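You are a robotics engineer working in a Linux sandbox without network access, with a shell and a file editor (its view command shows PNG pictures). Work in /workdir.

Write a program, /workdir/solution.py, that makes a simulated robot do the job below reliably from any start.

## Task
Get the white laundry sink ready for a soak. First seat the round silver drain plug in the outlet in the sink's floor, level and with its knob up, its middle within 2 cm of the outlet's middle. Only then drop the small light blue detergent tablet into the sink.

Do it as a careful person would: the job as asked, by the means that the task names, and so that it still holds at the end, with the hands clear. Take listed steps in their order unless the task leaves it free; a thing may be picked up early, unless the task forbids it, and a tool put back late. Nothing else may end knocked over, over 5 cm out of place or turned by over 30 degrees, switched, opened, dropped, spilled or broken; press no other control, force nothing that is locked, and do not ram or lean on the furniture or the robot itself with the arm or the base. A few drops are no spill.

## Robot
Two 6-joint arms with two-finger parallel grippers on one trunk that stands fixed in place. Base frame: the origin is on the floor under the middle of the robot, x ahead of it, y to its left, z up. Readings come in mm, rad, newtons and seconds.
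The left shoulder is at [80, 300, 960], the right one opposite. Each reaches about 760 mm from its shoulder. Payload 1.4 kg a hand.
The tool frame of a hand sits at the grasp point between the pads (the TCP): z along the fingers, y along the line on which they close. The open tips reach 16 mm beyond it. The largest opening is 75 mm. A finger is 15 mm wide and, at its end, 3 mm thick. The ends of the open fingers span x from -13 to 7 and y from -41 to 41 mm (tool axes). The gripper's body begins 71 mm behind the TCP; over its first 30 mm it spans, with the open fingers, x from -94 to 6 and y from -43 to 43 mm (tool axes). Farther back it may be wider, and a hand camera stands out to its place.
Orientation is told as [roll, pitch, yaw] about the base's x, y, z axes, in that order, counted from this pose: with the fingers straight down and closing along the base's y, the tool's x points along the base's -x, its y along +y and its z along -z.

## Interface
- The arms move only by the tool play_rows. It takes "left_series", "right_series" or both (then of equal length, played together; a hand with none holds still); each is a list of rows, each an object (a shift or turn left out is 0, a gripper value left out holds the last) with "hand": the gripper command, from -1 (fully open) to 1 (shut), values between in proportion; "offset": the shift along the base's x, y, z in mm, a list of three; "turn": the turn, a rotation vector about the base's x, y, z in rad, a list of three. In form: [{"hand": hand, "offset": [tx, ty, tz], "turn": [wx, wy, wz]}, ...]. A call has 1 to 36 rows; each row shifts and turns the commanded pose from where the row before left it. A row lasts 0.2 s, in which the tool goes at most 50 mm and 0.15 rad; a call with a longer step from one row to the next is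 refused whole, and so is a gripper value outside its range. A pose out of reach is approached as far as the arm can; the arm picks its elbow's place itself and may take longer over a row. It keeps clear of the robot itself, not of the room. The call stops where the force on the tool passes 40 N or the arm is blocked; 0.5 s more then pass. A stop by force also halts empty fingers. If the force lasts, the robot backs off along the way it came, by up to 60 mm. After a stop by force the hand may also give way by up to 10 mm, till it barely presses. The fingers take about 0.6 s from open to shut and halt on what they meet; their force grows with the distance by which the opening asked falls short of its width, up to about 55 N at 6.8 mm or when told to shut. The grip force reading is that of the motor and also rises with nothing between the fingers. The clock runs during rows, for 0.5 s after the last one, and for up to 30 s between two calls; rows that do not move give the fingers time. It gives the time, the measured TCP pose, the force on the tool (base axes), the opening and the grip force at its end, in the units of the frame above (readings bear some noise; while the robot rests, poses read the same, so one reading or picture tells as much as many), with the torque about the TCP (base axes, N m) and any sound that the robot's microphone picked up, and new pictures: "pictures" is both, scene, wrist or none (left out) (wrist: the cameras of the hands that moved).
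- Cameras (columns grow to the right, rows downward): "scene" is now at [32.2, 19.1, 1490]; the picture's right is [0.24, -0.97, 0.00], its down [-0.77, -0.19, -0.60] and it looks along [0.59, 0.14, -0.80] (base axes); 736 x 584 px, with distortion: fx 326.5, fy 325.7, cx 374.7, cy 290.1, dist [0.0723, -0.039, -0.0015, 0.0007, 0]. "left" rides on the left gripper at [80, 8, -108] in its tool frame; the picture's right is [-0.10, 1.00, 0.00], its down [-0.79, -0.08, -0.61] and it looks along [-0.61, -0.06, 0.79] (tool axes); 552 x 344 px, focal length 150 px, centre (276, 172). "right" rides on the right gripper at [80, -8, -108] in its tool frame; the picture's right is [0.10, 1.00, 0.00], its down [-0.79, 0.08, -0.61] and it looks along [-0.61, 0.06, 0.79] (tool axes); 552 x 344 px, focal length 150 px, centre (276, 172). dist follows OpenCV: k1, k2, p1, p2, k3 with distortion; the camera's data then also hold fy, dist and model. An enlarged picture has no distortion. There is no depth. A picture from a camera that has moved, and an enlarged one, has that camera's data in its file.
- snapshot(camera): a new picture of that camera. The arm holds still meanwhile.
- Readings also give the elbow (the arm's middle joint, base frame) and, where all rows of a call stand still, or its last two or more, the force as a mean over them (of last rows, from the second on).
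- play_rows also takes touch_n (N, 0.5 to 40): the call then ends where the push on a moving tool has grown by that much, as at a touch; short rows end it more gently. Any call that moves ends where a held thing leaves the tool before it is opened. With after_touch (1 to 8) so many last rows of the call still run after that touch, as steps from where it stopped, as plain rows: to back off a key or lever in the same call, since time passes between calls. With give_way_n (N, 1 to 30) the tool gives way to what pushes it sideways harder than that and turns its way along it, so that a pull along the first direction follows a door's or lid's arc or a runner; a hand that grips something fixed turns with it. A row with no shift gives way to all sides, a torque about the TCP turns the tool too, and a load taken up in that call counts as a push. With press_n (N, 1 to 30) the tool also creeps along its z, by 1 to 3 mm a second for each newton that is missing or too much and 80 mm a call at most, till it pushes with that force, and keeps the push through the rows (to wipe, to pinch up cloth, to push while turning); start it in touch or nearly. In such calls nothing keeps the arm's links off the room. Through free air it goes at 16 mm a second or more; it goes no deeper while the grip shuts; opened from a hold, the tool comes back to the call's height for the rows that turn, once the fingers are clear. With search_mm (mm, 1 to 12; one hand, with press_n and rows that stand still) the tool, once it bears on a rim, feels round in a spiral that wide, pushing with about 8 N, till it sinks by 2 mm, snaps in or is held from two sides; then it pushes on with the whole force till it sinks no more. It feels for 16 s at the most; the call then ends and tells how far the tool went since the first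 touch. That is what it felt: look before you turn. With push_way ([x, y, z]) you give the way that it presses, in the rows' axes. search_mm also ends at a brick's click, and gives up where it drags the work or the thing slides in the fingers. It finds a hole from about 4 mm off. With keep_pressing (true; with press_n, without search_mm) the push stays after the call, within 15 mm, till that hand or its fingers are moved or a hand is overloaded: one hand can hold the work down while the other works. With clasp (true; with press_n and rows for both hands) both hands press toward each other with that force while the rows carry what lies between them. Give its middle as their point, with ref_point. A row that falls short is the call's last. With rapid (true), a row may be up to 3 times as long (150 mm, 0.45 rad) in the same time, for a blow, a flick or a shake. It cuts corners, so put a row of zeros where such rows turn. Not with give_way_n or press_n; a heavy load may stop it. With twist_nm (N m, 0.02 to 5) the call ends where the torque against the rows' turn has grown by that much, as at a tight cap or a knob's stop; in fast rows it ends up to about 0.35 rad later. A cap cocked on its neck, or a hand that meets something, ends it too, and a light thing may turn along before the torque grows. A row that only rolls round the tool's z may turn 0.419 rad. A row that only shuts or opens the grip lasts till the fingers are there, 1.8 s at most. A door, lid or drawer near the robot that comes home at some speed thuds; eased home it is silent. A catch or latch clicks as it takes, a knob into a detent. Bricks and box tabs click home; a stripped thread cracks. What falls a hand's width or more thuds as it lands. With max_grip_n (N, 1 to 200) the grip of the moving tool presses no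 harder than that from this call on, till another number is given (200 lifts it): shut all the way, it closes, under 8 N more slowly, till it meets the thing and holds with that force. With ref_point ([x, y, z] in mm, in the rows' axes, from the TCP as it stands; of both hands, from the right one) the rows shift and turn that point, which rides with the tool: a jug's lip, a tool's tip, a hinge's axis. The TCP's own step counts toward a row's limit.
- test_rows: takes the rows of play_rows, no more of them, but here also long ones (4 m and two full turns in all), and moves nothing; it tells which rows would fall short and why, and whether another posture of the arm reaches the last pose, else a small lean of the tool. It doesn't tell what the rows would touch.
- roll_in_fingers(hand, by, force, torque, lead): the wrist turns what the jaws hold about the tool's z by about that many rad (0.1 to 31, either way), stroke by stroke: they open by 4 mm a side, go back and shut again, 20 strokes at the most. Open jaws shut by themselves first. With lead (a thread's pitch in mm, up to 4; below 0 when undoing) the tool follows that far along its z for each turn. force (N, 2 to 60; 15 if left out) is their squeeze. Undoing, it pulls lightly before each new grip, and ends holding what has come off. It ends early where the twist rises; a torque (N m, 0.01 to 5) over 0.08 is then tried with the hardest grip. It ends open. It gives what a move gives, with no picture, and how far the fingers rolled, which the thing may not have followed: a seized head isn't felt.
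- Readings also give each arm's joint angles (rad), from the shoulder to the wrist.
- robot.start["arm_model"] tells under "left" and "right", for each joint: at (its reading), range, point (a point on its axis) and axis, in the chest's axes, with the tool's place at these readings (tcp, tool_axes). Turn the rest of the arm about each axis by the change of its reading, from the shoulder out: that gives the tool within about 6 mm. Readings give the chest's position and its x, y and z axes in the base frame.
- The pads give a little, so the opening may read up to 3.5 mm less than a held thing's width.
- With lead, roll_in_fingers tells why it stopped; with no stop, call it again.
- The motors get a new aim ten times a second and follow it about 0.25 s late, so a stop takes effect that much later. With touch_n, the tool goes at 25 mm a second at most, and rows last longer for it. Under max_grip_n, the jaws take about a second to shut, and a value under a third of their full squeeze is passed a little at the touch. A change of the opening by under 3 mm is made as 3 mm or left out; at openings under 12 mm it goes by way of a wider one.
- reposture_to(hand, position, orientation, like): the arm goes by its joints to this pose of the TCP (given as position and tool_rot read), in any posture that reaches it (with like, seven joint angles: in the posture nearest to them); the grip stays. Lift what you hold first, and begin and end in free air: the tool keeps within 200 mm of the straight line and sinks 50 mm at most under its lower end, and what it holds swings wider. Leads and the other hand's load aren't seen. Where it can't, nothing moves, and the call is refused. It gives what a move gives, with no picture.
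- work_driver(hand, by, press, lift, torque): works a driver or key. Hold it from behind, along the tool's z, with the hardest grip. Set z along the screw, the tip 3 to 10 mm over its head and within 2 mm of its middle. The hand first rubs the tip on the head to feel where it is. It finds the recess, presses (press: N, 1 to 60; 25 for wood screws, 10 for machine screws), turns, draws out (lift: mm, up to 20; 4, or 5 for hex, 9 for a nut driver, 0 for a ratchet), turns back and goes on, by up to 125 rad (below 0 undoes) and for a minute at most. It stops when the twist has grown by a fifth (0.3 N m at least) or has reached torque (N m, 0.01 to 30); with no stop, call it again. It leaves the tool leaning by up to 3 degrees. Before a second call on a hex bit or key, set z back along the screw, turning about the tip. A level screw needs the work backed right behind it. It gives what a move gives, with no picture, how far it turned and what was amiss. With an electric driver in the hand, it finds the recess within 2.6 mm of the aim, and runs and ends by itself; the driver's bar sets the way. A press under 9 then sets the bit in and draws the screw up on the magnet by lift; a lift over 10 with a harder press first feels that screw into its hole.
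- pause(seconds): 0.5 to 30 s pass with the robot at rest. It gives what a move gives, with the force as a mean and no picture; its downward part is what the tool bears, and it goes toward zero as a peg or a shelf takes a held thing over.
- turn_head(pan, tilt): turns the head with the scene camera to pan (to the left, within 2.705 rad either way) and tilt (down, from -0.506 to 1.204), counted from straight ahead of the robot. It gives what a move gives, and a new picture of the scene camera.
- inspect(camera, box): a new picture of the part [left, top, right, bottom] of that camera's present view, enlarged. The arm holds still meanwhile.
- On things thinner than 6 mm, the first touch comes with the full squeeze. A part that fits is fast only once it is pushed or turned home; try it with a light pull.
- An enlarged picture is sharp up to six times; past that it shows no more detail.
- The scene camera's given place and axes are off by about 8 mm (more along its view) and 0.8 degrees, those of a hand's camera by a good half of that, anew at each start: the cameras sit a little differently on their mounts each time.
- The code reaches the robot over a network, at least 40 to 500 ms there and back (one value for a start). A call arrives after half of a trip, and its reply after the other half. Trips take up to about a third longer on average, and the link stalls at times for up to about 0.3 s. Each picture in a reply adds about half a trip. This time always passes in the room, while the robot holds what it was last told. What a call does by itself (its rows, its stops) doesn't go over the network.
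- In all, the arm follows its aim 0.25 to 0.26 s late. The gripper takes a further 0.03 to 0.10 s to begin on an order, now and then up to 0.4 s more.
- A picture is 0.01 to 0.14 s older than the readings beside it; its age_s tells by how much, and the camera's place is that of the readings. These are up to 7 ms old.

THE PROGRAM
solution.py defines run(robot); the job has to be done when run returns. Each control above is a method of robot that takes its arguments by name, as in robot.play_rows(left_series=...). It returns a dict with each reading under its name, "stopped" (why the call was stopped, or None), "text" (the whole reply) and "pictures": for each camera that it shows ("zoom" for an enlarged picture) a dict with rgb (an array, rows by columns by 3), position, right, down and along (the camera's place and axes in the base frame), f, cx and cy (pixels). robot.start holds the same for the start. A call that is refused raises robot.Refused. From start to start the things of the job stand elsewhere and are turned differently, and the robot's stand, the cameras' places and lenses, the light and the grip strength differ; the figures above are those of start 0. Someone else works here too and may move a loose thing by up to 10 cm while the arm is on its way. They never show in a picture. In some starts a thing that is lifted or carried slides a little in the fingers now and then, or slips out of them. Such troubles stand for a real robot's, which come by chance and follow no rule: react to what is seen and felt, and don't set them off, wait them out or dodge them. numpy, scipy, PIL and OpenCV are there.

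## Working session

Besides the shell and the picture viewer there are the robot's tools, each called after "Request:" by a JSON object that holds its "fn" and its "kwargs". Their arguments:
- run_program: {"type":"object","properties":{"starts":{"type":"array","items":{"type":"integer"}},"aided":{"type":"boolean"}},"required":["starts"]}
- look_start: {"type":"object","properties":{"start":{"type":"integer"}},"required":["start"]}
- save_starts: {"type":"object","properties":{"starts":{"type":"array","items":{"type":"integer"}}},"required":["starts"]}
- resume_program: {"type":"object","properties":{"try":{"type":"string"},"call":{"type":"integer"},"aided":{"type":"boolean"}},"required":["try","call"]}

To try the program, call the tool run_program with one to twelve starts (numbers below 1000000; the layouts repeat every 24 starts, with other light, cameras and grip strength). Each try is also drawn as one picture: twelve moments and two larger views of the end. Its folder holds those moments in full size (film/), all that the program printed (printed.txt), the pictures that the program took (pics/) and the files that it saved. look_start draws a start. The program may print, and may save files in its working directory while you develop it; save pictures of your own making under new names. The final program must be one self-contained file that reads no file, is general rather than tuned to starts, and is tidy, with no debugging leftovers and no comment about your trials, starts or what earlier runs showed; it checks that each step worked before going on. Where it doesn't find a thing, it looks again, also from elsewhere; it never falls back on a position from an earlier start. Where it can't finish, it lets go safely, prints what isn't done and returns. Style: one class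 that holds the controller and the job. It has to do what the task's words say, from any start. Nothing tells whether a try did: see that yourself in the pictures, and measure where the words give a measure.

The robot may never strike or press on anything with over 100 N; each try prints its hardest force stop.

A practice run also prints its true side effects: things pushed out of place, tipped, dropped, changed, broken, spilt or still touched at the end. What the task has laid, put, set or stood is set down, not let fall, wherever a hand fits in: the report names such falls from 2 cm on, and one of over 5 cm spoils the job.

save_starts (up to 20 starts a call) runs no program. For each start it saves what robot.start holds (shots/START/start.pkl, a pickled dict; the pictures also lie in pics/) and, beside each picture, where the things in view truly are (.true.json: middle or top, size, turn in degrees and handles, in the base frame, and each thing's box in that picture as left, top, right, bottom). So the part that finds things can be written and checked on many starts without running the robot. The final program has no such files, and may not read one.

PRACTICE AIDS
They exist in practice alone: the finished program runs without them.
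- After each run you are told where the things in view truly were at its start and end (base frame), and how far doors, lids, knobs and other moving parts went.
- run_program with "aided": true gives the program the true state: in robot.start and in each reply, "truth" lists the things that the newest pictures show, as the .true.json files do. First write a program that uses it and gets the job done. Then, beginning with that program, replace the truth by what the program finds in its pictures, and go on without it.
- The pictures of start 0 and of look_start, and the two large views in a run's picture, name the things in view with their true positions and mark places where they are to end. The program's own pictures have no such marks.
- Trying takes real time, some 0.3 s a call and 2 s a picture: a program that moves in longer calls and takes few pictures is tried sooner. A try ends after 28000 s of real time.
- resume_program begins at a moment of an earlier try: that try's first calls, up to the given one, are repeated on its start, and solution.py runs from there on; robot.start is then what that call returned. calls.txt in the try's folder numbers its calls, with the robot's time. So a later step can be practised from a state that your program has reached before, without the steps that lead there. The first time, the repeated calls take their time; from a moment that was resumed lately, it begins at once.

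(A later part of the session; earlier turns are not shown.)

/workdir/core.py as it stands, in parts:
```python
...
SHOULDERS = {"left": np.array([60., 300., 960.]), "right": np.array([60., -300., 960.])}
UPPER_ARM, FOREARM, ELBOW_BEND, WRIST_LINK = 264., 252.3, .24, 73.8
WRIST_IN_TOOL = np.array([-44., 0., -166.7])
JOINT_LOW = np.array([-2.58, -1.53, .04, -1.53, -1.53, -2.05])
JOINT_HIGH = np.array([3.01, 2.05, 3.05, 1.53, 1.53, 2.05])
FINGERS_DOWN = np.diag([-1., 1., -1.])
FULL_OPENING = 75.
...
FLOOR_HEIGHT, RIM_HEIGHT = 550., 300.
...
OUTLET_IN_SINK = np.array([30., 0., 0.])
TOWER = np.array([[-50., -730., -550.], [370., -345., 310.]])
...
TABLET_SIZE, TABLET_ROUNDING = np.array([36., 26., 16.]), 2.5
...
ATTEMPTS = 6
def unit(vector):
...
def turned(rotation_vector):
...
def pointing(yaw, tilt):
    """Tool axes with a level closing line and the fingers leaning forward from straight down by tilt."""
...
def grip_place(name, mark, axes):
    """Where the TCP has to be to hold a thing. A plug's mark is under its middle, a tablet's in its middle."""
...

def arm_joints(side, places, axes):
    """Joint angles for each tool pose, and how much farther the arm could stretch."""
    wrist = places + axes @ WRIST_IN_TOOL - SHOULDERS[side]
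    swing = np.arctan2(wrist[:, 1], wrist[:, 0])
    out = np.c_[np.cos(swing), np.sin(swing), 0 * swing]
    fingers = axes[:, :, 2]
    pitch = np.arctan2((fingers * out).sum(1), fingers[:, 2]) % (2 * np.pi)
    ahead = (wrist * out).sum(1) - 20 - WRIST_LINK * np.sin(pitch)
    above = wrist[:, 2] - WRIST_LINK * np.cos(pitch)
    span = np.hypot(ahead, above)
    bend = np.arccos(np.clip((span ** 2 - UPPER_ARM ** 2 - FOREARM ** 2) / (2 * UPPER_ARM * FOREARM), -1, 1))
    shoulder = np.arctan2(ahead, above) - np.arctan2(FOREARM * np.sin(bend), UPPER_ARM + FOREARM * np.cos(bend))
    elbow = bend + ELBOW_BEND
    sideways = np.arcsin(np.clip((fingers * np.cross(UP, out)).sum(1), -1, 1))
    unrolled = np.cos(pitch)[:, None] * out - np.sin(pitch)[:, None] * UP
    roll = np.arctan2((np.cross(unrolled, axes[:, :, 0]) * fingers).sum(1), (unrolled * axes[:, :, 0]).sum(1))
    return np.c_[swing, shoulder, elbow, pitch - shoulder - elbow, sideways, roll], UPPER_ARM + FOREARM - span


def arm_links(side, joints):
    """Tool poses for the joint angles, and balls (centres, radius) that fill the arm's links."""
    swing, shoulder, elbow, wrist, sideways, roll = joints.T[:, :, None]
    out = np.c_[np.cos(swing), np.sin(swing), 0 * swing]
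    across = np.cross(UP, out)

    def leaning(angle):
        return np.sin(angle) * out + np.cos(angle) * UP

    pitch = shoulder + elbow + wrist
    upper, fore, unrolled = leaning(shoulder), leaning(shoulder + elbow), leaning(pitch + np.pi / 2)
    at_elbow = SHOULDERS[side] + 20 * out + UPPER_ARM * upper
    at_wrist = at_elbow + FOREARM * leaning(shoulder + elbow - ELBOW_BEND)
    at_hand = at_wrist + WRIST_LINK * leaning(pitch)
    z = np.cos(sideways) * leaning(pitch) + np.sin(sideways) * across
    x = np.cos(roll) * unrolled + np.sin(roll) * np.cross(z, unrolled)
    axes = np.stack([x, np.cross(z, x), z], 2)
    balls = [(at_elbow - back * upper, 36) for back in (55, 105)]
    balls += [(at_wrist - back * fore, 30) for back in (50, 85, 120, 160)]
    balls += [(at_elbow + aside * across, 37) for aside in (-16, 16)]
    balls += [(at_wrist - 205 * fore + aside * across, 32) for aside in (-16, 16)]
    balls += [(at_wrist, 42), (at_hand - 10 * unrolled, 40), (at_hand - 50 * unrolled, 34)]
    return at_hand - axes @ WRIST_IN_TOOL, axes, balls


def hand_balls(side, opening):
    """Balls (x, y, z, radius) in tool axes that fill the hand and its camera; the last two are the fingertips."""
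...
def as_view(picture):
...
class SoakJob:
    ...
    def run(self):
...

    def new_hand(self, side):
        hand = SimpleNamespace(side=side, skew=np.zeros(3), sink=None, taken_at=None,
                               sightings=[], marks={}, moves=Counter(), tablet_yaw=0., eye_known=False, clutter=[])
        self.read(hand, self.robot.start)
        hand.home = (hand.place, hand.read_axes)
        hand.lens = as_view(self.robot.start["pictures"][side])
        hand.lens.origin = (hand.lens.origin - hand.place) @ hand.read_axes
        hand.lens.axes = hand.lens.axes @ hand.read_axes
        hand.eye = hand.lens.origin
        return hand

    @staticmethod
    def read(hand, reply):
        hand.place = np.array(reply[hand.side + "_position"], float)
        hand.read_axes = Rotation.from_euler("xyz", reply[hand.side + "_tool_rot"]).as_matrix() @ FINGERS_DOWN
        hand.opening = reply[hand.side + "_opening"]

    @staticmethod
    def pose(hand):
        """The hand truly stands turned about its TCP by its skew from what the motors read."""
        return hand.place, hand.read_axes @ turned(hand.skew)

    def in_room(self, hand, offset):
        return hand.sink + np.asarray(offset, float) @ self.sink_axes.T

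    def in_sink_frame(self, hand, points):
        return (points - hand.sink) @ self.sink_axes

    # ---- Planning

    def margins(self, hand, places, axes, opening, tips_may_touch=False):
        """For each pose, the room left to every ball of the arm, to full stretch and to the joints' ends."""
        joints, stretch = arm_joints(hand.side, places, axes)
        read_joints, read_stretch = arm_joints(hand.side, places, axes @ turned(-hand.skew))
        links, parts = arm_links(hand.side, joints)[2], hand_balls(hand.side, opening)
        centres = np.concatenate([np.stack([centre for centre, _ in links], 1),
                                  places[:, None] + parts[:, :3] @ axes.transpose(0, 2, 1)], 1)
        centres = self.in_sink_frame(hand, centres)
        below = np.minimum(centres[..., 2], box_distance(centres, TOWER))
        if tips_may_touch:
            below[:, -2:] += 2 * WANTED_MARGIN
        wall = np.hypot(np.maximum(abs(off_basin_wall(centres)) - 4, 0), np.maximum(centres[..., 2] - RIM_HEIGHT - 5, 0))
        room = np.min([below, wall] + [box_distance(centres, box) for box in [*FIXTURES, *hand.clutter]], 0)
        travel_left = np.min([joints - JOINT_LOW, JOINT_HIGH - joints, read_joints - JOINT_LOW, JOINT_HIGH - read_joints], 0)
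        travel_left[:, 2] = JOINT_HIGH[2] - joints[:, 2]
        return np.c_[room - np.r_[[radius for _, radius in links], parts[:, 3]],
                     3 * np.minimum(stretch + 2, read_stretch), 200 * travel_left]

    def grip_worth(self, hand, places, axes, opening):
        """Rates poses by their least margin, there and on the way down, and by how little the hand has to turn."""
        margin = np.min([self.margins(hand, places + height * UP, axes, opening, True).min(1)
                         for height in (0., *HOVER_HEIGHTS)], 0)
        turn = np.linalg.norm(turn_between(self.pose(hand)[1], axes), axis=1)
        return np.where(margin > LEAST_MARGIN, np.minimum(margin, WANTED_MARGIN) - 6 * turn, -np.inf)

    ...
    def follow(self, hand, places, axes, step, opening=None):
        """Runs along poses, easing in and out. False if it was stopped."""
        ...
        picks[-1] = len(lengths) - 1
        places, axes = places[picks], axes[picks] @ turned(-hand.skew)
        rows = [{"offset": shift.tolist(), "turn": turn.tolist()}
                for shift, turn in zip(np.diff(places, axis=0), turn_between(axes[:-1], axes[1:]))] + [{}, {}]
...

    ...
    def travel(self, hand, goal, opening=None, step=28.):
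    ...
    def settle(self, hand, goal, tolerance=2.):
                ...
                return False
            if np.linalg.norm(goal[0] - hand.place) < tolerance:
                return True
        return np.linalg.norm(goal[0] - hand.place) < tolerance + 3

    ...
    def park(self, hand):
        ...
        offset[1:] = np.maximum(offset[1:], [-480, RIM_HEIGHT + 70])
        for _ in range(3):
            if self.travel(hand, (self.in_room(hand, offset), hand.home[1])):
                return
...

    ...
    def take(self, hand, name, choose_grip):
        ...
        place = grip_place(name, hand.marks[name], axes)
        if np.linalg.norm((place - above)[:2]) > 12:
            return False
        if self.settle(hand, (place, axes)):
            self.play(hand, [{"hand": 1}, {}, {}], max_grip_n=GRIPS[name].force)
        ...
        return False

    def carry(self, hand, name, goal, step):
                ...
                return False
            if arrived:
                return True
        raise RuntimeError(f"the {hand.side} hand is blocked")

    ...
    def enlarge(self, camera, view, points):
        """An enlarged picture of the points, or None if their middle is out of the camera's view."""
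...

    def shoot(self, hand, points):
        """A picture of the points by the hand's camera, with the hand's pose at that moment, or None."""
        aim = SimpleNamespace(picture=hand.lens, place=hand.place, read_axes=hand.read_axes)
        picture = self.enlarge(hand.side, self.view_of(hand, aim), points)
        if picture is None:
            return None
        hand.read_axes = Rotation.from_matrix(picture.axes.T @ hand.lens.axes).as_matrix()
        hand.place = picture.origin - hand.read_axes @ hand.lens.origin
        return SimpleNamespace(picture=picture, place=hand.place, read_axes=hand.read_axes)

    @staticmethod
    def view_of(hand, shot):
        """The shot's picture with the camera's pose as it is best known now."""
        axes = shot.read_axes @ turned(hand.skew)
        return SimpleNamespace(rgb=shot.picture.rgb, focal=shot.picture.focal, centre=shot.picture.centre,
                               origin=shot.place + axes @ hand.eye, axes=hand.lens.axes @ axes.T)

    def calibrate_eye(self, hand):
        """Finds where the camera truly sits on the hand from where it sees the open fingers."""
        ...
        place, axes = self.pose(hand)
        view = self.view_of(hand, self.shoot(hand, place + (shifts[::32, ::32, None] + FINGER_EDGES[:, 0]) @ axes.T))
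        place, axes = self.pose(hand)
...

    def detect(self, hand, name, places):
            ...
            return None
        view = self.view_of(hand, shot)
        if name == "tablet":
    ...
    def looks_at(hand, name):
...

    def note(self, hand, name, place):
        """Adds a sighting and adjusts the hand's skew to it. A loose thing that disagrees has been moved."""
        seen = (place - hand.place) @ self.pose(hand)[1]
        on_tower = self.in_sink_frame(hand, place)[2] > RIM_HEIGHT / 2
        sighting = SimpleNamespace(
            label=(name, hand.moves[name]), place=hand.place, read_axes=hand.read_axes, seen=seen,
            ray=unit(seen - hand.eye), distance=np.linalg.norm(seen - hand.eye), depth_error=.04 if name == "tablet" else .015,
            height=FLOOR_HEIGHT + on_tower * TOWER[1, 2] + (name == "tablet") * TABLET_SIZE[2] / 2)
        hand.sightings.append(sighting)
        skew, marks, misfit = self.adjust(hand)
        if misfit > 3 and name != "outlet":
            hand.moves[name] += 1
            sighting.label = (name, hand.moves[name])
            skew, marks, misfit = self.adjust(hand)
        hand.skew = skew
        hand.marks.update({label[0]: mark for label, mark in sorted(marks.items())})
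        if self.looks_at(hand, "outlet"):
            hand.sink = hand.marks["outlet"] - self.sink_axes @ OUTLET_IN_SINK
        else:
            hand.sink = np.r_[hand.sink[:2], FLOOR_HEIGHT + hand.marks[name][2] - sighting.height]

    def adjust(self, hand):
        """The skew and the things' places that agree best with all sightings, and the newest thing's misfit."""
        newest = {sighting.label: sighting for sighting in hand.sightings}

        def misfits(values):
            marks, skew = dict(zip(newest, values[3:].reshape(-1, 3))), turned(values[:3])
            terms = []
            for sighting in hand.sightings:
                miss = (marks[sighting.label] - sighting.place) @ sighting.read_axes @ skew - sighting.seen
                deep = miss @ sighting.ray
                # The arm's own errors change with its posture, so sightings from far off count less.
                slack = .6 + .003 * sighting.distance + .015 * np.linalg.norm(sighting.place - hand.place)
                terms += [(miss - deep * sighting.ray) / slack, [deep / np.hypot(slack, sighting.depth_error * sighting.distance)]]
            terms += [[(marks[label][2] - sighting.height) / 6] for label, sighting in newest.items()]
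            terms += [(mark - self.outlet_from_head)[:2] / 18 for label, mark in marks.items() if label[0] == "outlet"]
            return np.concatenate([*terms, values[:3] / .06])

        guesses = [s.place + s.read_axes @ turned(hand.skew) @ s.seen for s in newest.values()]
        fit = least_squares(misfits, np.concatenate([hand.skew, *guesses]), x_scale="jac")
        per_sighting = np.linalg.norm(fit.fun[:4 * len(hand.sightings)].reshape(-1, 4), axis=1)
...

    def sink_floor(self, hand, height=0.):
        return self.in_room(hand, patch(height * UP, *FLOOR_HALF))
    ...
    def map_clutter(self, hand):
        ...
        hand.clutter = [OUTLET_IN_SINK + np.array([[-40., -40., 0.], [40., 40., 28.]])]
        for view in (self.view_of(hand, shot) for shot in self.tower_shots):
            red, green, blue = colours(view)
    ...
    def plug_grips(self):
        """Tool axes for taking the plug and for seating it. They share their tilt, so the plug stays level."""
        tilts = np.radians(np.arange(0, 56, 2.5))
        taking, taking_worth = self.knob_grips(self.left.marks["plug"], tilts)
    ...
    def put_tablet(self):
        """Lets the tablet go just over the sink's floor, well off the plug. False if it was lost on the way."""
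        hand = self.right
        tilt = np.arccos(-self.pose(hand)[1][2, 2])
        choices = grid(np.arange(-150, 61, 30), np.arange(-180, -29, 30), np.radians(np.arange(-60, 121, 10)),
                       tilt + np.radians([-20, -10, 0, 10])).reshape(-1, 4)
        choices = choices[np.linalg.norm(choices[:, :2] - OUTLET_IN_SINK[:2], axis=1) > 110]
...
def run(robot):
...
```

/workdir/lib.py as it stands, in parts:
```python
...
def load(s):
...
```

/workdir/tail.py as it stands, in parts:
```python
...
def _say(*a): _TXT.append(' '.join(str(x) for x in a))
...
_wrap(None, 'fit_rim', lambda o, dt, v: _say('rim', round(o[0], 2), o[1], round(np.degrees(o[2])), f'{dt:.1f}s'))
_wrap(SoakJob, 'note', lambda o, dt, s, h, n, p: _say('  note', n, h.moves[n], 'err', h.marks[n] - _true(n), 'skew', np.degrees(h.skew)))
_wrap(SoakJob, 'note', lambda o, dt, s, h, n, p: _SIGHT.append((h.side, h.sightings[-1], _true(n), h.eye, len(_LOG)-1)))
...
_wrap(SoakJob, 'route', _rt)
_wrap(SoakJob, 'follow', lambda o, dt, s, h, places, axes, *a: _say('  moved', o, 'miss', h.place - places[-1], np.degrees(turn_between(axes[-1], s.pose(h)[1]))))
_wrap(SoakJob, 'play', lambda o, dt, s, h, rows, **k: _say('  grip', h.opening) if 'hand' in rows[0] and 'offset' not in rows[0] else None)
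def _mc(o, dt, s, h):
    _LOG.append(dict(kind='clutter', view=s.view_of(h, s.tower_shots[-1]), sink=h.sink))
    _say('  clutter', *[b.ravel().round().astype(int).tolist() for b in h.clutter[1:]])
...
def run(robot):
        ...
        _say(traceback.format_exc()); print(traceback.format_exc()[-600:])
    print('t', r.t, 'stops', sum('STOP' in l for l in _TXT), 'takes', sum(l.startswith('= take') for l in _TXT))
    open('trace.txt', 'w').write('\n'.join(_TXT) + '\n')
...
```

```bash
cd /workdir && cat > v2.py <<'EOF'
import sys,pickle,glob,numpy as np
from core import *
np.set_printoptions(precision=1,suppress=True,linewidth=170)
side='left'
def go(run):
    D,home,am=pickle.load(open(f'runs/{run}/ex.pkl','rb'))
    P=np.array([d['place'] for d in D]);A=np.array([d['axes'] for d in D]);S=np.array([d['seen'] for d in D]);T=np.array([d['true'] for d in D]);eye=D[0]['eye']
    q,_=arm_joints(side,P,A); p0,a0,balls=arm_links(side,q)
    ray=unit(S-eye); dist=np.linalg.norm(S-eye,axis=1)
    # gravity torque proxies
    sw=q[:,0]; out=np.c_[np.cos(sw),np.sin(sw),0*sw]
    com=P+A@np.array([-30,0,-110.])
    elbow=(balls[6][0]+balls[7][0])/2; wrist=balls[10][0]
    g2=((com-SHOULDERS[side])*out).sum(1)/500; g3=((com-elbow)*out).sum(1)/300; g4=((com-wrist)*out).sum(1)/130
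    def model(x,m):
        dq=np.zeros_like(q); P1=P.copy()
        if 'j' in m: dq+=x[0:6]
        if 'g' in m: dq[:,1]+=x[6]*g2; dq[:,2]+=x[7]*g3; dq[:,3]+=x[8]*g4
        p1,a1,_=arm_links(side,q+dq); P1=P+p1-p0; A1=a1@a0.transpose(0,2,1)@A
        if 's' in m: A1=A1@turned(x[9:12])
        if 't' in m: P1=P1+A1@x[12:15]*100
        if 'b' in m: P1=P1+x[15:18]*100
        S1=S
        if 'c' in m: S1=eye+(S-eye)@turned(x[18:21]/8).T*(1+x[21]/4)
        mm=np.einsum('ni,nij->nj',T-P1,A1)-S1; d=(mm*ray).sum(1)
        return np.c_[mm-d[:,None]*ray,d*.4]
    for m in ('s','st','sb','stb','stbc','j','jb','jt','jc','jg','jgc','jbc','jtc','jgbc','jgtc','jgtbc','jgtbcs'):
        f=least_squares(lambda x:np.r_[model(x,m).ravel(),x/.15],np.zeros(22),loss='soft_l1',f_scale=1.5)
        r=np.linalg.norm(model(f.x,m),axis=1); x=f.x
        s=''.join(f' {k}={v}' for k,v in dict(j=np.degrees(x[:6]),g=np.degrees(x[6:9]),s=np.degrees(x[9:12]),t=x[12:15]*100,b=x[15:18]*100,c=np.r_[np.degrees(x[18:21]/8),x[21]*25]).items() if k in m)
        print(run[4:],m,'med %.1f p90 %.1f'%(np.median(r),np.percentile(r,90)),s)
for r in sys.argv[1:]: go(r)
EOF
python3 v2.py 008_start10 008_start18 008_start7
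```

```text
start10 s med 8.8 p90 19.6  s=[ 3.7 -6.8 -1.5]
start10 st med 6.0 p90 16.8  s=[ 3.5 -4.1 -1.3] t=[-6.2  1.1 -9.6]
start10 sb med 5.8 p90 13.5  s=[ 2.1 -1.6 -0.2] b=[ 5.9 -7.1 14. ]
start10 stb med 4.3 p90 8.2  s=[ 4.8 -2.  -1.8] t=[12.5 18.6  4.1] b=[  6.6 -18.8  22.7]
start10 stbc med 4.1 p90 7.6  s=[ 4.   8.1 -1.1] t=[29.7 17.3 19.6] b=[  7.1 -17.5  19. ] c=[  0.6 -10.5   0.    0.1]
start10 j med 3.8 p90 6.4  j=[ 1.5 -2.4  3.4 -3.8 -5.   0.7]
start10 jb med 2.2 p90 4.4  j=[ 1.8  2.4 -1.4 -5.  -4.5  1.1] b=[-18.1  -1.1  20.3]
start10 jt med 3.5 p90 6.6  j=[ 1.2 -2.6  3.2 -3.5 -4.6  0.3] t=[ 3.1  1.7 -0.2]
start10 jc med 3.6 p90 6.6  j=[ 1.4 -2.3  3.1 -3.7 -5.   1. ] c=[ 0.1  0.3 -0.5 -0.8]
start10 jg med 2.6 p90 4.9  j=[  1.5 -10.5   7.1  -3.9  -5.    0.8] g=[ 7.8 -3.9 -1. ]
start10 jgc med 2.4 p90 4.7  j=[  1.4 -11.3   7.2  -3.8  -4.9   0.9] g=[ 8.5 -4.3 -0.8] c=[-0.   0.4 -0.3 -0.4]
start10 jbc med 2.2 p90 4.0  j=[ 1.8  2.7 -1.5 -5.1 -4.6  1.3] b=[-17.1  -0.6  25.8] c=[-0.   0.6 -0.3  1.2]
start10 jtc med 3.1 p90 6.4  j=[ 0.9 -2.8  3.4 -3.4 -4.1 -0.4] t=[6.  5.2 2.5] c=[ 0.5 -0.7  0.5 -0.5]
start10 jgbc med 2.1 p90 4.1  j=[ 1.7  2.2 -1.4 -5.1 -4.6  1.4] g=[ 0.1  0.7 -0.3] b=[-15.4  -0.6  23.3] c=[-0.   0.5 -0.4  0.8]
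start10 jgtc med 2.1 p90 4.8  j=[ 1.2 -8.4  5.7 -3.6 -4.6  0.6] g=[ 6.9 -3.5 -1.9] t=[-0.2  0.1 -8.5] c=[-0.2 -0.  -0.   0.7]
start10 jgtbc med 2.2 p90 4.3  j=[ 1.5  4.2 -2.  -5.3 -4.5  0.8] g=[-1.1  1.6 -1.1] t=[ 0.2  0.7 -4.2] b=[-9.3 -0.6 27.4] c=[-0.1  0.2 -0.   1. ]
start10 jgtbcs med 2.2 p90 4.3  j=[ 1.5  3.8 -1.8 -5.3 -4.6  0.6] g=[-0.8  1.4 -1. ] s=[-0.4  0.4  0.3] t=[ 0.7  1.3 -3.6] b=[-9.4 -0.2 26.8] c=[ 0.3 -0.1 -0.1  1. ]
start18 s med 8.7 p90 16.1  s=[-4.   4.4  6.4]
start18 st med 7.8 p90 14.8  s=[-1.6  0.   6.8] t=[12.   3.5  2.7]
start18 sb med 4.3 p90 6.5  s=[-0.5 -0.1  6.6] b=[-9.2  8.5 -8.5]
start18 stb med 4.2 p90 6.4  s=[0.3 0.3 6.4] t=[-2.2  3.3 -1.7] b=[ -9.4   7.5 -11.4]
start18 stbc med 4.1 p90 5.8  s=[-0.1  9.5  6.8] t=[13.1  3.1 12.2] b=[ -9.7   7.6 -10. ] c=[ 0.1 -8.6 -0.5  0.5]
start18 j med 3.2 p90 4.7  j=[ 0.9  1.2 -1.8  3.2 -1.2  5.4]
start18 jb med 2.2 p90 4.6  j=[-0.  -0.4  0.8  3.1 -1.5  5.1] b=[15.1  5.5 -2.9]
start18 jt med 2.9 p90 4.6  j=[ 1.4  1.  -1.6  3.1 -1.7  6.3] t=[ 1.3 -3.9 -0.4]
start18 jc med 2.8 p90 4.5  j=[ 1.4  0.7 -1.5  3.2 -1.8  4.8] c=[0.1 0.5 1.3 0.5]
start18 jg med 2.3 p90 4.1  j=[ 0.9  4.8 -4.1  2.6 -1.3  5.6] g=[-3.8  3.1  1.1]
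start18 jgc med 2.3 p90 4.2  j=[ 1.2  3.2 -2.7  3.  -1.6  4.9] g=[-2.5  1.4  0.9] c=[-0.1  0.4  1.1  0.6]
start18 jbc med 2.0 p90 3.7  j=[ 0.3  0.8  0.5  3.1 -2.1  4.6] b=[23.3  3.4  8. ] c=[-0.   0.7  0.5 -1.1]
start18 jtc med 2.8 p90 4.5  j=[ 1.6  1.2 -2.   3.4 -1.9  6.1] t=[-2.7 -4.1 -3.8] c=[-0.2  0.9  0.2  1.1]
start18 jgbc med 1.7 p90 3.5  j=[ 0.3  5.7 -2.9  2.6 -2.   4.6] g=[-3.2  2.3  0.5] b=[19.7  4.6 16.6] c=[-0.1  0.6  0.4 -0.7]
start18 jgtc med 2.2 p90 4.2  j=[ 1.3  2.8 -2.6  2.9 -1.7  5.9] g=[-2.1  1.3  1.2] t=[-2.1 -2.4  1. ] c=[-0.1  0.8  0.1  0. ]
start18 jgtbc med 1.7 p90 3.2  j=[ 0.3  6.5 -2.4  2.7 -2.   4.7] g=[-3.3  2.3 -0.4] t=[ 0.9 -0.7 -4.7] b=[27.5  1.9 20.6] c=[-0.1  0.3  0.2 -0.2]
start18 jgtbcs med 1.7 p90 3.3  j=[ 0.3  6.4 -2.4  2.7 -2.   2.6] g=[-3.2  2.2 -0.4] s=[-0.6  0.6  2.2] t=[ 1.9  1.8 -3.9] b=[27.6  1.9 20.5] c=[ 0.4 -0.3  0.1 -0.2]
start7 s med 5.7 p90 8.0  s=[-0.5 -3.1  0.9]
start7 st med 3.7 p90 7.2  s=[0.4 0.1 1. ] t=[-7.1  2.1 -3.7]
start7 sb med 2.6 p90 4.6  s=[0.1 0.2 1.4] b=[5.8 0.1 6.9]
start7 stb med 2.3 p90 4.1  s=[-0.6 -0.9  1.6] t=[ 3.9 -2.1 -1.3] b=[6.9 0.5 8.3]
start7 stbc med 2.3 p90 4.0  s=[-0.7  0.7  1.7] t=[ 7.4 -2.   0.2] b=[6.8 0.5 8.5] c=[ 0.1 -1.7 -0.1  0.6]
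start7 j med 2.3 p90 3.0  j=[-0.8 -2.   3.6 -3.6  1.7  1.3]
start7 jb med 1.8 p90 2.6  j=[-0.7  1.   1.7 -3.8  1.5  1.3] b=[ 2.7 -1.3 18.1]
start7 jt med 2.1 p90 2.9  j=[-0.8 -1.6  3.1 -3.4  1.8  1.3] t=[-0.1 -0.  -2.1]
start7 jc med 2.2 p90 3.1  j=[-1.  -1.8  3.3 -3.5  2.1  2.3] c=[ 0.5  0.  -1.1 -0.5]
start7 jg med 1.9 p90 2.5  j=[-0.7 -6.8  5.  -3.1  1.6  1.5] g=[ 4.7 -2.3  0.6]
start7 jgc med 1.7 p90 2.5  j=[-0.8 -8.9  6.4 -2.8  1.8  1.6] g=[ 6.4 -4.   0.7] c=[ 0.   0.4 -0.4  0.7]
start7 jbc med 1.8 p90 2.5  j=[-0.8  1.6  1.5 -3.7  1.8  1.6] b=[ 7.3 -3.  23.7] c=[ 0.1  0.3 -0.7 -0.3]
start7 jtc med 1.9 p90 3.0  j=[-1.1 -2.   3.3 -3.3  2.3  1.2] t=[ 4.   3.4 -0.3] c=[ 0.7 -0.7 -0.1  0.3]
start7 jgbc med 1.6 p90 2.6  j=[-0.7 -6.   5.2 -3.1  1.7  1.7] g=[ 5.  -2.7  0.5] b=[ 6.4 -3.9 10.4] c=[ 0.1  0.4 -0.6 -0. ]
start7 jgtc med 1.7 p90 2.6  j=[-0.9 -9.1  6.5 -2.8  1.9  1.2] g=[ 6.3 -3.8  0.8] t=[2.7 1.8 2. ] c=[ 0.2  0.  -0.1  0.7]
start7 jgtbc med 1.5 p90 2.7  j=[-0.9 -4.7  4.7 -3.1  1.9  1. ] g=[ 4.  -2.   0.1] t=[ 3.1  2.5 -0.1] b=[ 9.1 -4.3 13.4] c=[ 0.3 -0.2 -0.1  0.2]
start7 jgtbcs med 1.5 p90 2.7  j=[-0.9 -4.7  4.7 -3.1  1.9  0.7] g=[ 4.  -1.9  0.1] s=[0.7 0.  0.2] t=[ 3.2  1.8 -0.1] b=[ 9.2 -4.3 13.3] c=[-0.3 -0.3 -0.1  0.2]
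```

```bash
cd /workdir && cat > v3.py <<'EOF'
import sys,pickle,glob,numpy as np
from core import *
np.set_printoptions(precision=1,suppress=True,linewidth=170)
side='left'
def go(run):
    D,home,am=pickle.load(open(f'runs/{run}/ex.pkl','rb'))
    P=np.array([d['place'] for d in D]);A=np.array([d['axes'] for d in D]);S=np.array([d['seen'] for d in D]);T=np.array([d['true'] for d in D]);eye=D[0]['eye']
    q,_=arm_joints(side,P,A); qr=np.array([d['q'] for d in D])[:,[0,1,3,4,5,6]]
    print('q vs read',np.degrees((q-qr).mean(0)),np.degrees((q-qr).std(0)))
    ray=unit(S-eye); dist=np.linalg.norm(S-eye,axis=1)
    H=np.array([home]); qh,_=arm_joints(side,H,FINGERS_DOWN[None])
    # last direction of each joint
    sg=[]
    for d in D:
        rows=d['last']['left_series'][:-2]; p,a=d['place'].copy(),d['axes'].copy()
        for r in rows[::-1][:3]: p=p-np.array(r.get('offset',[0,0,0])); a=turned(-np.array(r.get('turn',[0,0,0.])))@a
        sg.append(np.tanh((arm_joints(side,d['place'][None],d['axes'][None])[0]-arm_joints(side,p[None],a[None])[0])[0]/.02))
    sg=np.array(sg)
    def model(x,m):
        dq=x[:6]+(sg*x[9:15]/10 if 'p' in m else 0)
        P1,A1,_=arm_links(side,q+dq)
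        if 'h' in m: P1=P1-(arm_links(side,qh+x[:6])[0]-H)
        if 'b' in m: P1=P1+x[6:9]*100
        mm=np.einsum('ni,nij->nj',T-P1,A1)-S; d=(mm*ray).sum(1)
        return np.c_[mm-d[:,None]*ray,d*.4]
    for m in ('j','jh','jhb','jhbp'):
        f=least_squares(lambda x:np.r_[model(x,m).ravel(),x[:6]/np.radians([1,1,1,3,3,3])*1.5,x[6:]/.15],np.zeros(15),loss='soft_l1',f_scale=1.5)
        R=model(f.x,m); r=np.linalg.norm(R,axis=1); x=f.x
        print(run[4:],m,'med %.1f p90 %.1f'%(np.median(r),np.percentile(r,90)),np.degrees(x[:6]),x[6:9]*100,np.degrees(x[9:])/10, 'lat %.1f depth %.1f'%(np.median(np.linalg.norm(R[:,:3],axis=1)),np.median(abs(R[:,3]))/.4))
        if m=='jhb':
            for nm in ('plug','outlet'):
                k=np.array([d['name']==nm for d in D]); print('   ',nm,'depth %% mean %.1f sd %.1f'%(np.mean(R[k,3]/.4/dist[k])*100,np.std(R[k,3]/.4/dist[k])*100),'res',R[k,:3].mean(0),R[k,:3].std(0),'min score %.3f'%min(d['score'] for d in D if d['name']==nm))
for r in sys.argv[1:]: go(r)
EOF
python3 v3.py 008_start10 008_start18 008_start7
```

```text
q vs read [-35.6  -0.1   0.1  -0.1 -90.   -2.4] [10.5  0.1  0.1  0.1  0.  67. ]
start10 j med 3.6 p90 6.5 [ 1.5 -2.2  2.8 -3.2 -5.   0.7] [0. 0. 0.] [0. 0. 0. 0. 0. 0.] lat 3.0 depth 3.2
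start10 jh med 2.3 p90 4.6 [ 1.4 -0.1  0.9 -6.  -4.2  1.1] [0. 0. 0.] [0. 0. 0. 0. 0. 0.] lat 1.9 depth 3.4
start10 jhb med 2.3 p90 4.3 [ 1.7  1.7 -0.9 -5.  -4.4  1.1] [ 5.3 -1.3  7.1] [0. 0. 0. 0. 0. 0.] lat 1.4 depth 3.5
    plug depth % mean -0.3 sd 1.9 res [-0.1 -0.2 -0.2] [0.8 1.3 0.8] min score 0.048
    outlet depth % mean 0.9 sd 2.2 res [ 0.3  0.1 -0. ] [1.2 1.3 0.2] min score 0.128
start10 jhbp med 1.9 p90 4.4 [ 1.8  1.1 -1.  -4.5 -4.4  1.3] [ 1.5 -1.   5.6] [-0.2 -0.  -0.   0.1  0.   0.1] lat 1.0 depth 3.3
q vs read [-41.9  -0.    0.    0.  -90.  -30.6] [14.4  0.   0.1  0.1  0.1 81.5]
start18 j med 3.1 p90 4.7 [ 0.9  1.1 -1.5  2.9 -1.2  5.4] [0. 0. 0.] [0. 0. 0. 0. 0. 0.] lat 2.6 depth 3.0
start18 jh med 2.3 p90 4.4 [ 0.7  0.2  1.2  2.6 -1.3  5.3] [0. 0. 0.] [0. 0. 0. 0. 0. 0.] lat 1.6 depth 3.7
start18 jhb med 2.4 p90 4.6 [-0.  -0.2  0.6  3.1 -1.5  5.1] [-0.4  5.  -0.2] [0. 0. 0. 0. 0. 0.] lat 1.4 depth 3.2
    plug depth % mean -0.7 sd 2.2 res [ 0.7 -0.2 -0.2] [1.  1.9 0.8] min score 0.045
    outlet depth % mean -0.8 sd 1.2 res [ 0.1 -0.1 -0.1] [0.8 1.5 0.2] min score 0.102
start18 jhbp med 2.1 p90 3.9 [ 0.  -0.2  0.2  3.2 -1.5  5.1] [-1.6  6.4 -0.8] [-0.3 -0.1 -0.  -0.1 -0.1  0.1] lat 1.4 depth 3.2
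q vs read [-47.1  -0.1   0.1  -0.  -90.1 -25.6] [10.6  0.   0.1  0.   0.  66.6]
start7 j med 2.3 p90 3.1 [-0.7 -1.8  3.1 -3.1  1.7  1.2] [0. 0. 0.] [0. 0. 0. 0. 0. 0.] lat 1.8 depth 2.2
start7 jh med 1.9 p90 2.7 [-0.1 -0.3  2.3 -3.9  1.7  1.4] [0. 0. 0.] [0. 0. 0. 0. 0. 0.] lat 1.6 depth 2.2
start7 jhb med 1.8 p90 2.7 [-0.5  1.   1.4 -3.6  1.5  1.3] [ 7.7 -0.1  4.7] [0. 0. 0. 0. 0. 0.] lat 1.2 depth 2.4
    plug depth % mean -0.6 sd 1.5 res [ 0.   0.1 -0.1] [0.8 1.2 0.3] min score 0.059
    outlet depth % mean 0.6 sd 1.1 res [ 0.4 -0.  -0. ] [0.7 1.3 0.2] min score 0.121
start7 jhbp med 1.1 p90 2.2 [-0.6  0.8  0.5 -2.9  1.4  1.3] [5.3 2.5 4.3] [-0.2 -0.  -0.  -0.1  0.   0.1] lat 0.6 depth 2.2
```

```bash
cd /workdir && cat > v4.py <<'EOF'
from core import *
import lib
np.set_printoptions(precision=1,suppress=True,linewidth=170)
def slack(side,p,tilt):
    yaws=np.radians(np.arange(-90,91,3)); ax=pointing(yaws,np.full(len(yaws),np.radians(tilt)))
    return arm_joints(side,grip_place('plug',np.array([p[0],p[1],550.]),ax),ax)[1].max()
for s in range(24):
    d,t=lib.load(s); p=np.array(t['plug']['centre']); o=np.array(t['laundry sink plug hole']['top']); tb=t['detergent tablet']['centre']
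    print(s,p[:2],o[:2],'rel',(p-o)[:2],'L',[round(slack('left',p,x)) for x in (30,45,50,55)],'R',round(slack('right',p,50)),'outlet L',round(slack('left',o,45)),'R',round(slack('right',o,50)),'tab',np.array(tb[:2]))
EOF
python3 v4.py; tail -20 runs/007_start10/printed.txt; ls runs/007_start10
```

```text
0 [463. 156.] [575. 200.] rel [-112.  -44.] L [160, 196, 202, 205] R 47 outlet L 113 R -54 tab [ 581. -209.]
1 [461. 137.] [575. 150.] rel [-114.  -13.] L [156, 192, 198, 202] R 61 outlet L 102 R -23 tab [ 641. -362.]
2 [586. 107.] [575. 150.] rel [ 11. -43.] L [37, 81, 90, 98] R -5 outlet L 102 R -23 tab [ 638. -259.]
3 [671. 119.] [625. 150.] rel [ 46. -31.] L [-36, 10, 21, 29] R -76 outlet L 58 R -58 tab [ 618. -286.]
4 [588.  73.] [625. 150.] rel [-37. -77.] L [24, 67, 78, 85] R 12 outlet L 58 R -58 tab [ 633. -241.]
5 [587. 104.] [575. 150.] rel [ 12. -46.] L [35, 79, 89, 96] R -4 outlet L 102 R -23 tab [ 659. -224.]
6 [406. 155.] [575. 250.] rel [-169.  -95.] L [208, 238, 242, 242] R 80 outlet L 119 R -88 tab [ 557. -270.]
The plug is seated and the tablet lies in the sink.
t 132.8 stops 1 takes 3
calls.txt
film
film.png
log.pkl
moves.pkl
pics
printed.txt
solution.py
trace.txtTraceback (most recent call last):
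  File "/workdir/v4.py", line 8, in <module>
    d,t=lib.load(s); p=np.array(t['plug']['centre']); o=np.array(t['laundry sink plug hole']['top']); tb=t['detergent tablet']['centre']
                                                                                                         ~^^^^^^^^^^^^^^^^^^^^
KeyError: 'detergent tablet'
```

```bash
cd /workdir && sed -i "s/tb=t\['detergent tablet'\]\['centre'\]/tb=t.get('detergent tablet',{'centre':[0,0]})['centre']/; s/range(24)/range(7,24)/" v4.py && python3 v4.py; cat runs/007_start10/calls.txt | sed -n 18,34p | cut -c1-200
```

```text
7 [590.  44.] [575. 100.] rel [ 15. -56.] L [10, 55, 65, 73] R 26 outlet L 88 R 7 tab [0 0]
8 [539. 132.] [575. 150.] rel [-36. -18.] L [87, 128, 137, 142] R 14 outlet L 102 R -23 tab [ 628. -285.]
9 [551. 146.] [575. 150.] rel [-24.  -4.] L [80, 122, 131, 137] R -3 outlet L 102 R -23 tab [0 0]
10 [620.   1.] [575. 150.] rel [  45. -149.] L [-34, 12, 23, 32] R 22 outlet L 102 R -23 tab [ 655. -336.]
11 [561.  75.] [625. 150.] rel [-64. -75.] L [48, 91, 100, 107] R 31 outlet L 58 R -58 tab [ 673. -326.]
12 [482. 112.] [575. 150.] rel [-93. -38.] L [129, 168, 175, 179] R 64 outlet L 102 R -23 tab [ 655. -281.]
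13 [497.  71.] [575. 150.] rel [-78. -79.] L [100, 140, 149, 154] R 79 outlet L 102 R -23 tab [ 513. -278.]
14 [485. -36.] [575. 100.] rel [ -90. -136.] L [55, 97, 107, 114] R 143 outlet L 88 R 7 tab [ 511. -306.]
15 [630.  52.] [575. 200.] rel [  55. -148.] L [-21, 24, 35, 43] R -10 outlet L 113 R -54 tab [ 536. -242.]
16 [587. -47.] [575. 150.] rel [  12. -197.] L [-30, 15, 26, 35] R 69 outlet L 102 R -23 tab [ 533. -226.]
17 [502.  93.] [625. 150.] rel [-123.  -57.] L [105, 145, 153, 158] R 63 outlet L 58 R -58 tab [ 673. -258.]
18 [607.  57.] [575. 150.] rel [ 32. -93.] L [1, 46, 56, 64] R 6 outlet L 102 R -23 tab [ 598. -243.]
19 [576. 162.] [575. 200.] rel [  1. -38.] L [62, 104, 114, 120] R -31 outlet L 113 R -54 tab [ 658. -219.]
20 [519. 132.] [625. 100.] rel [-106.   32.] L [105, 144, 153, 158] R 27 outlet L 45 R -30 tab [ 606. -300.]
21 [536.  72.] [575. 150.] rel [-39. -78.] L [68, 110, 119, 125] R 51 outlet L 102 R -23 tab [ 654. -298.]
22 [405. -61.] [575. 150.] rel [-170. -211.] L [95, 135, 144, 149] R 209 outlet L 102 R -23 tab [ 532. -232.]
23 [553. 156.] [625. 200.] rel [-72. -44.] L [81, 123, 131, 137] R -11 outlet L 68 R -89 tab [ 601. -258.]
18 20.4 s inspect
19 22.9 s play_rows
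20 24.1 s play_rows
21 25.6 s play_rows
22 26.6 s play_rows
23 27.6 s play_rows
24 29.3 s play_rows
25 31.1 s play_rows
26 32.0 s play_rows
27 36.1 s play_rows
28 40.9 s play_rows
29 41.0 s inspect
30 42.2 s inspect
31 48.2 s play_rows
32 48.3 s inspect
33 50.7 s play_rows
34 50.8 s inspect
```

View /workdir/runs/007_start10/film.png

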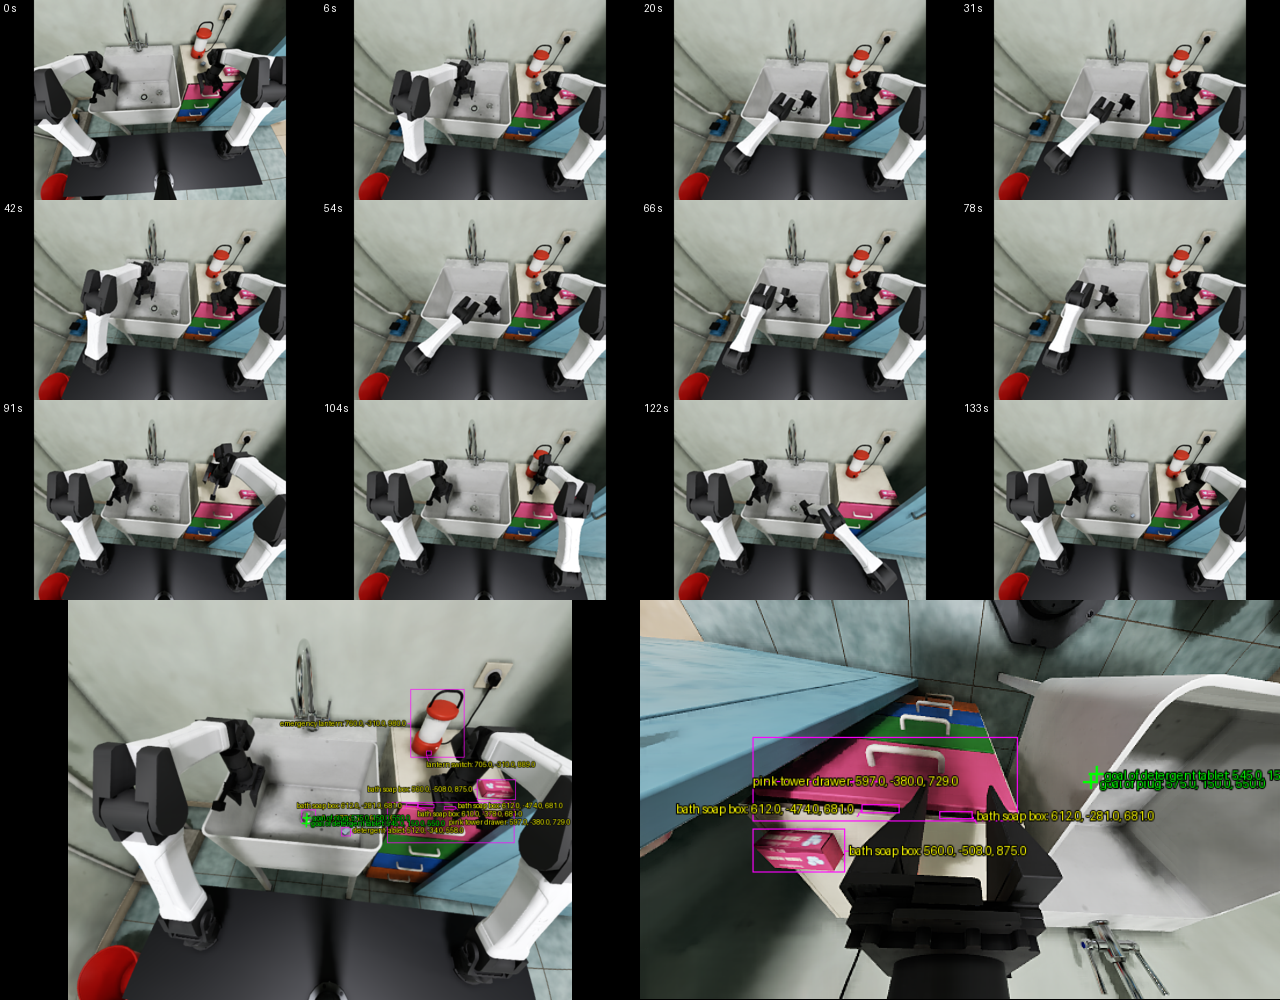

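```bash
cd /workdir && cp core.py old/core_skew.py && python3 - <<'EOF'
import re
s=open('core.py').read()
def rep(a,b,n=1):
    global s
    assert s.count(a)==n,(a,s.count(a))
    s=s.replace(a,b)
rep('''def arm_joints(side, places, axes):''','''def arm_joints(mount, places, axes):''')
rep('''places + axes @ WRIST_IN_TOOL - SHOULDERS[side]''','''places + axes @ WRIST_IN_TOOL - mount''')
rep('''def arm_links(side, joints):''','''def arm_links(mount, joints):''')
rep('''at_elbow = SHOULDERS[side] + 20''','''at_elbow = mount + 20''')
rep('''FINGERS_DOWN = np.diag''','''USUAL_OFFSETS = np.radians([.8, .8, 1.2, 3.5, 3.5, 3.5])
FINGERS_DOWN = np.diag''')
a=s.index('    def new_hand(self, side):'); b=s.index('    def in_room(self')
s=s[:a]+'''    def new_hand(self, side):
        hand = SimpleNamespace(side=side, offsets=np.zeros(6), mount=SHOULDERS[side], sink=None, taken_at=None,
                               sightings=[], marks={}, moves=Counter(), tablet_yaw=0., eye_known=False, clutter=[])
        self.read(hand, self.robot.start)
        hand.home_joints, hand.home = hand.joints, self.pose(hand)
        hand.lens = as_view(self.robot.start["pictures"][side])
        hand.lens.origin = (hand.lens.origin - hand.home[0]) @ hand.home[1]
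        hand.lens.axes = hand.lens.axes @ hand.home[1]
        hand.eye = hand.lens.origin
        return hand

    @staticmethod
    def read(hand, reply):
        axes = Rotation.from_euler("xyz", [reply[hand.side + "_tool_rot"]]).as_matrix() @ FINGERS_DOWN
        hand.joints = arm_joints(SHOULDERS[hand.side], np.array([reply[hand.side + "_position"]]), axes)[0]
        hand.opening = reply[hand.side + "_opening"]

    @staticmethod
    def pose(hand, joints=None):
        """Where the hand truly is: each joint stands off its motor's reading by an offset."""
        places, axes, _ = arm_links(hand.mount, (hand.joints if joints is None else joints) + hand.offsets)
        return places[0], axes[0]

    @staticmethod
    def mount_for(hand, offsets):
        """The shoulder's place with which the TCP is read rightly at home despite the joints' offsets."""
        return hand.home[0] - arm_links(np.zeros(3), hand.home_joints + offsets)[0][0]

'''+s[b:]
a=s.index('        joints, stretch = arm_joints(hand.side, places, axes)'); b=s.index('        centres = np.concatenate([np.stack([centre')
s=s[:a]+'''        joints, stretch = arm_joints(hand.mount, places, axes)
        links, parts = arm_links(hand.mount, joints)[2], hand_balls(hand.side, opening)
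'''+s[b:]
a=s.index('        travel_left = np.min([joints'); b=s.index('    def grip_worth')
s=s[:a]+'''        joints -= hand.offsets
        travel_left = np.minimum(joints - JOINT_LOW, JOINT_HIGH - joints)
        read_stretch = (UPPER_ARM + FOREARM) * (1 - np.cos(np.maximum(joints[:, 2] - ELBOW_BEND, 0) / 2))
        return np.c_[room - np.r_[[radius for _, radius in links], parts[:, 3]],
                     3 * np.minimum(stretch, read_stretch) - 7, 200 * travel_left]

'''+s[b:]
rep('''        places, axes = places[picks], axes[picks] @ turned(-hand.skew)
''','''        joints = arm_joints(hand.mount, places[picks], axes[picks])[0] - hand.offsets
        places, axes, _ = arm_links(SHOULDERS[hand.side], joints)
''')
rep('''            if np.linalg.norm(goal[0] - hand.place) < tolerance:
                return True
        return np.linalg.norm(goal[0] - hand.place) < tolerance + 3''','''            miss = np.linalg.norm(goal[0] - self.pose(hand)[0])
            if miss < tolerance:
                break
        return miss < tolerance + 3''')
a=s.index('    def shoot(self'); b=s.index('    def calibrate_eye')
s=s[:a]+'''    def shoot(self, hand, points):
        """A picture of the points by the hand's camera, with the joints' angles at that moment, or None."""
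        picture = self.enlarge(hand.side, self.view_of(hand, hand.lens, hand.joints), points)
        if picture is None:
            return None
        axes = Rotation.from_matrix([picture.axes.T @ hand.lens.axes]).as_matrix()
        hand.joints = arm_joints(SHOULDERS[hand.side], picture.origin - axes @ hand.lens.origin, axes)[0]
        return picture, hand.joints

    def view_of(self, hand, picture, joints):
        """The picture with the camera's pose as it is best known now."""
        place, axes = self.pose(hand, joints)
        return SimpleNamespace(rgb=picture.rgb, focal=picture.focal, centre=picture.centre,
                               origin=place + axes @ hand.eye, axes=hand.lens.axes @ axes.T)

'''+s[b:]
rep('view = self.view_of(hand, self.shoot(hand, place + (','view = self.view_of(hand, *self.shoot(hand, place + (')
rep('view = self.view_of(hand, shot)','view = self.view_of(hand, *shot)')
rep('(self.view_of(hand, shot) for shot','(self.view_of(hand, *shot) for shot')
a=s.index('    def note(self'); b=s.index('    def sink_floor')
s=s[:a]+'''    def note(self, hand, name, place):
        """Adds a sighting and adjusts the joints' offsets to it. A loose thing that disagrees has been moved."""
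        tcp, axes = self.pose(hand)
        on_tower = self.in_sink_frame(hand, place)[2] > RIM_HEIGHT / 2
        sighting = SimpleNamespace(
            label=(name, hand.moves[name]), joints=hand.joints[0], seen=(place - tcp) @ axes, guess=place,
            height=FLOOR_HEIGHT + on_tower * TOWER[1, 2] + (name == "tablet") * TABLET_SIZE[2] / 2)
        hand.sightings.append(sighting)
        offsets, marks, misfit = self.adjust(hand)
        if misfit > 3 and name != "outlet":
            hand.moves[name] += 1
            sighting.label = (name, hand.moves[name])
            offsets, marks, misfit = self.adjust(hand)
        hand.offsets, hand.mount = offsets, self.mount_for(hand, offsets)
        hand.marks.update({label[0]: mark for label, mark in sorted(marks.items())})
        if self.looks_at(hand, "outlet"):
            hand.sink = hand.marks["outlet"] - self.sink_axes @ OUTLET_IN_SINK
        hand.sink = np.r_[hand.sink[:2], FLOOR_HEIGHT + hand.marks[name][2] - sighting.height]

    def adjust(self, hand):
        """The offsets and the things' places that agree best with all sightings, and the newest thing's misfit."""
        newest = {sighting.label: sighting for sighting in hand.sightings}
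        which = np.array([list(newest).index(sighting.label) for sighting in hand.sightings])
        joints = np.array([sighting.joints for sighting in hand.sightings])
        seen = np.array([sighting.seen for sighting in hand.sightings])
        heights = np.array([sighting.height for sighting in newest.values()])
        is_outlet = np.array([name == "outlet" for name, _ in newest])
        rays, distances = unit(seen - hand.eye), np.linalg.norm(seen - hand.eye, axis=1)
        # The joints' play differs from pose to pose, so sightings from far off count less.
        slack = .6 + .003 * distances + 1.5 * np.linalg.norm(joints - joints[-1], axis=1) ** .5
        depth_share = np.array([.04 if sighting.label[0] == "tablet" else .02 for sighting in hand.sightings])

        def misfits(values):
            offsets, marks = values[:6], values[6:].reshape(-1, 3)
            places, axes, _ = arm_links(self.mount_for(hand, offsets), joints + offsets)
            miss = np.einsum("ni,nij->nj", marks[which] - places, axes) - seen
            deep = (miss * rays).sum(1)
            misses = np.c_[(miss - deep[:, None] * rays) / slack[:, None], deep / np.hypot(slack, depth_share * distances)]
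            raised = marks[:, 2] - heights
            return np.r_[misses.ravel(), raised.mean() / 3.5, (raised - raised.mean()) / 2,
                         (marks[is_outlet] - self.outlet_from_head)[:, :2].ravel() / 18, offsets / USUAL_OFFSETS]

        fit = least_squares(misfits, np.concatenate([hand.offsets, *(s.guess for s in newest.values())]), x_scale="jac")
        per_sighting = np.linalg.norm(fit.fun[:4 * len(which)].reshape(-1, 4), axis=1)
        return fit.x[:6], dict(zip(newest, fit.x[6:].reshape(-1, 3))), per_sighting[which == which[-1]].max()

'''+s[b:]
rep('tilts = np.radians(np.arange(0, 56, 2.5))','tilts = np.radians(np.arange(0, 56, 1.5))')
open('core.py','w').write(s)

t=open('tail.py').read()
t=t.replace("'skew', np.degrees(h.skew))","'last', h.marks[n] - s.pose(h)[0] - s.pose(h)[1] @ h.sightings[-1].seen, 'off', np.degrees(h.offsets))")
t=t.replace("h.place - places[-1]","s.pose(h)[0] - places[-1]").replace("s.view_of(h, s.tower_shots[-1])","s.view_of(h, *s.tower_shots[-1])")
open('tail.py','w').write(t)
EOF
grep -n "skew\|hand\.place\|read_axes" core.py tail.py; cat core.py tail.py > solution.py; python3 -c "import solution"
```

```text
(no output)
```

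```bash
cd /workdir && python3 - <<'EOF'
s=open('core.py').read()
def rep(a,b,n=1):
    global s
    assert s.count(a)==n,(a,s.count(a))
    s=s.replace(a,b)
rep('''        for _ in range(3):
            arrived = self.travel(hand, goal, step=step)''','''        for tolerance in (8, 12, 16, 30):
            arrived = self.travel(hand, goal, step=step)''')
rep('''            if arrived:
                return True
        raise RuntimeError(f"the {hand.side} hand is blocked")''','''            if arrived and np.linalg.norm(goal[0] - self.pose(hand)[0]) < tolerance:
                return True
        raise RuntimeError(f"the {hand.side} hand is blocked")''')
rep('''        if np.linalg.norm((place - above)[:2]) > 12:
            return False
''','''        if np.linalg.norm((place - above)[:2]) > 12 or self.margins(hand, place[None], axes[None], opening, True).min() < 0:
            return False
''')
rep('''        hand = self.right
        for _ in range(ATTEMPTS):
            on_tower''','''        hand = self.right
        hand.sink = self.left.sink
        for _ in range(ATTEMPTS):
            on_tower''')
open('core.py','w').write(s)
t=open('tail.py').read()
t=t.replace("""    print('t', r.t,""","""    p = _T.get('plug', {}); _say('plug truth', p)
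    print('t', r.t,""")
open('tail.py','w').write(t)
EOF
cat core.py tail.py > solution.py
```

```text
(no output)
```

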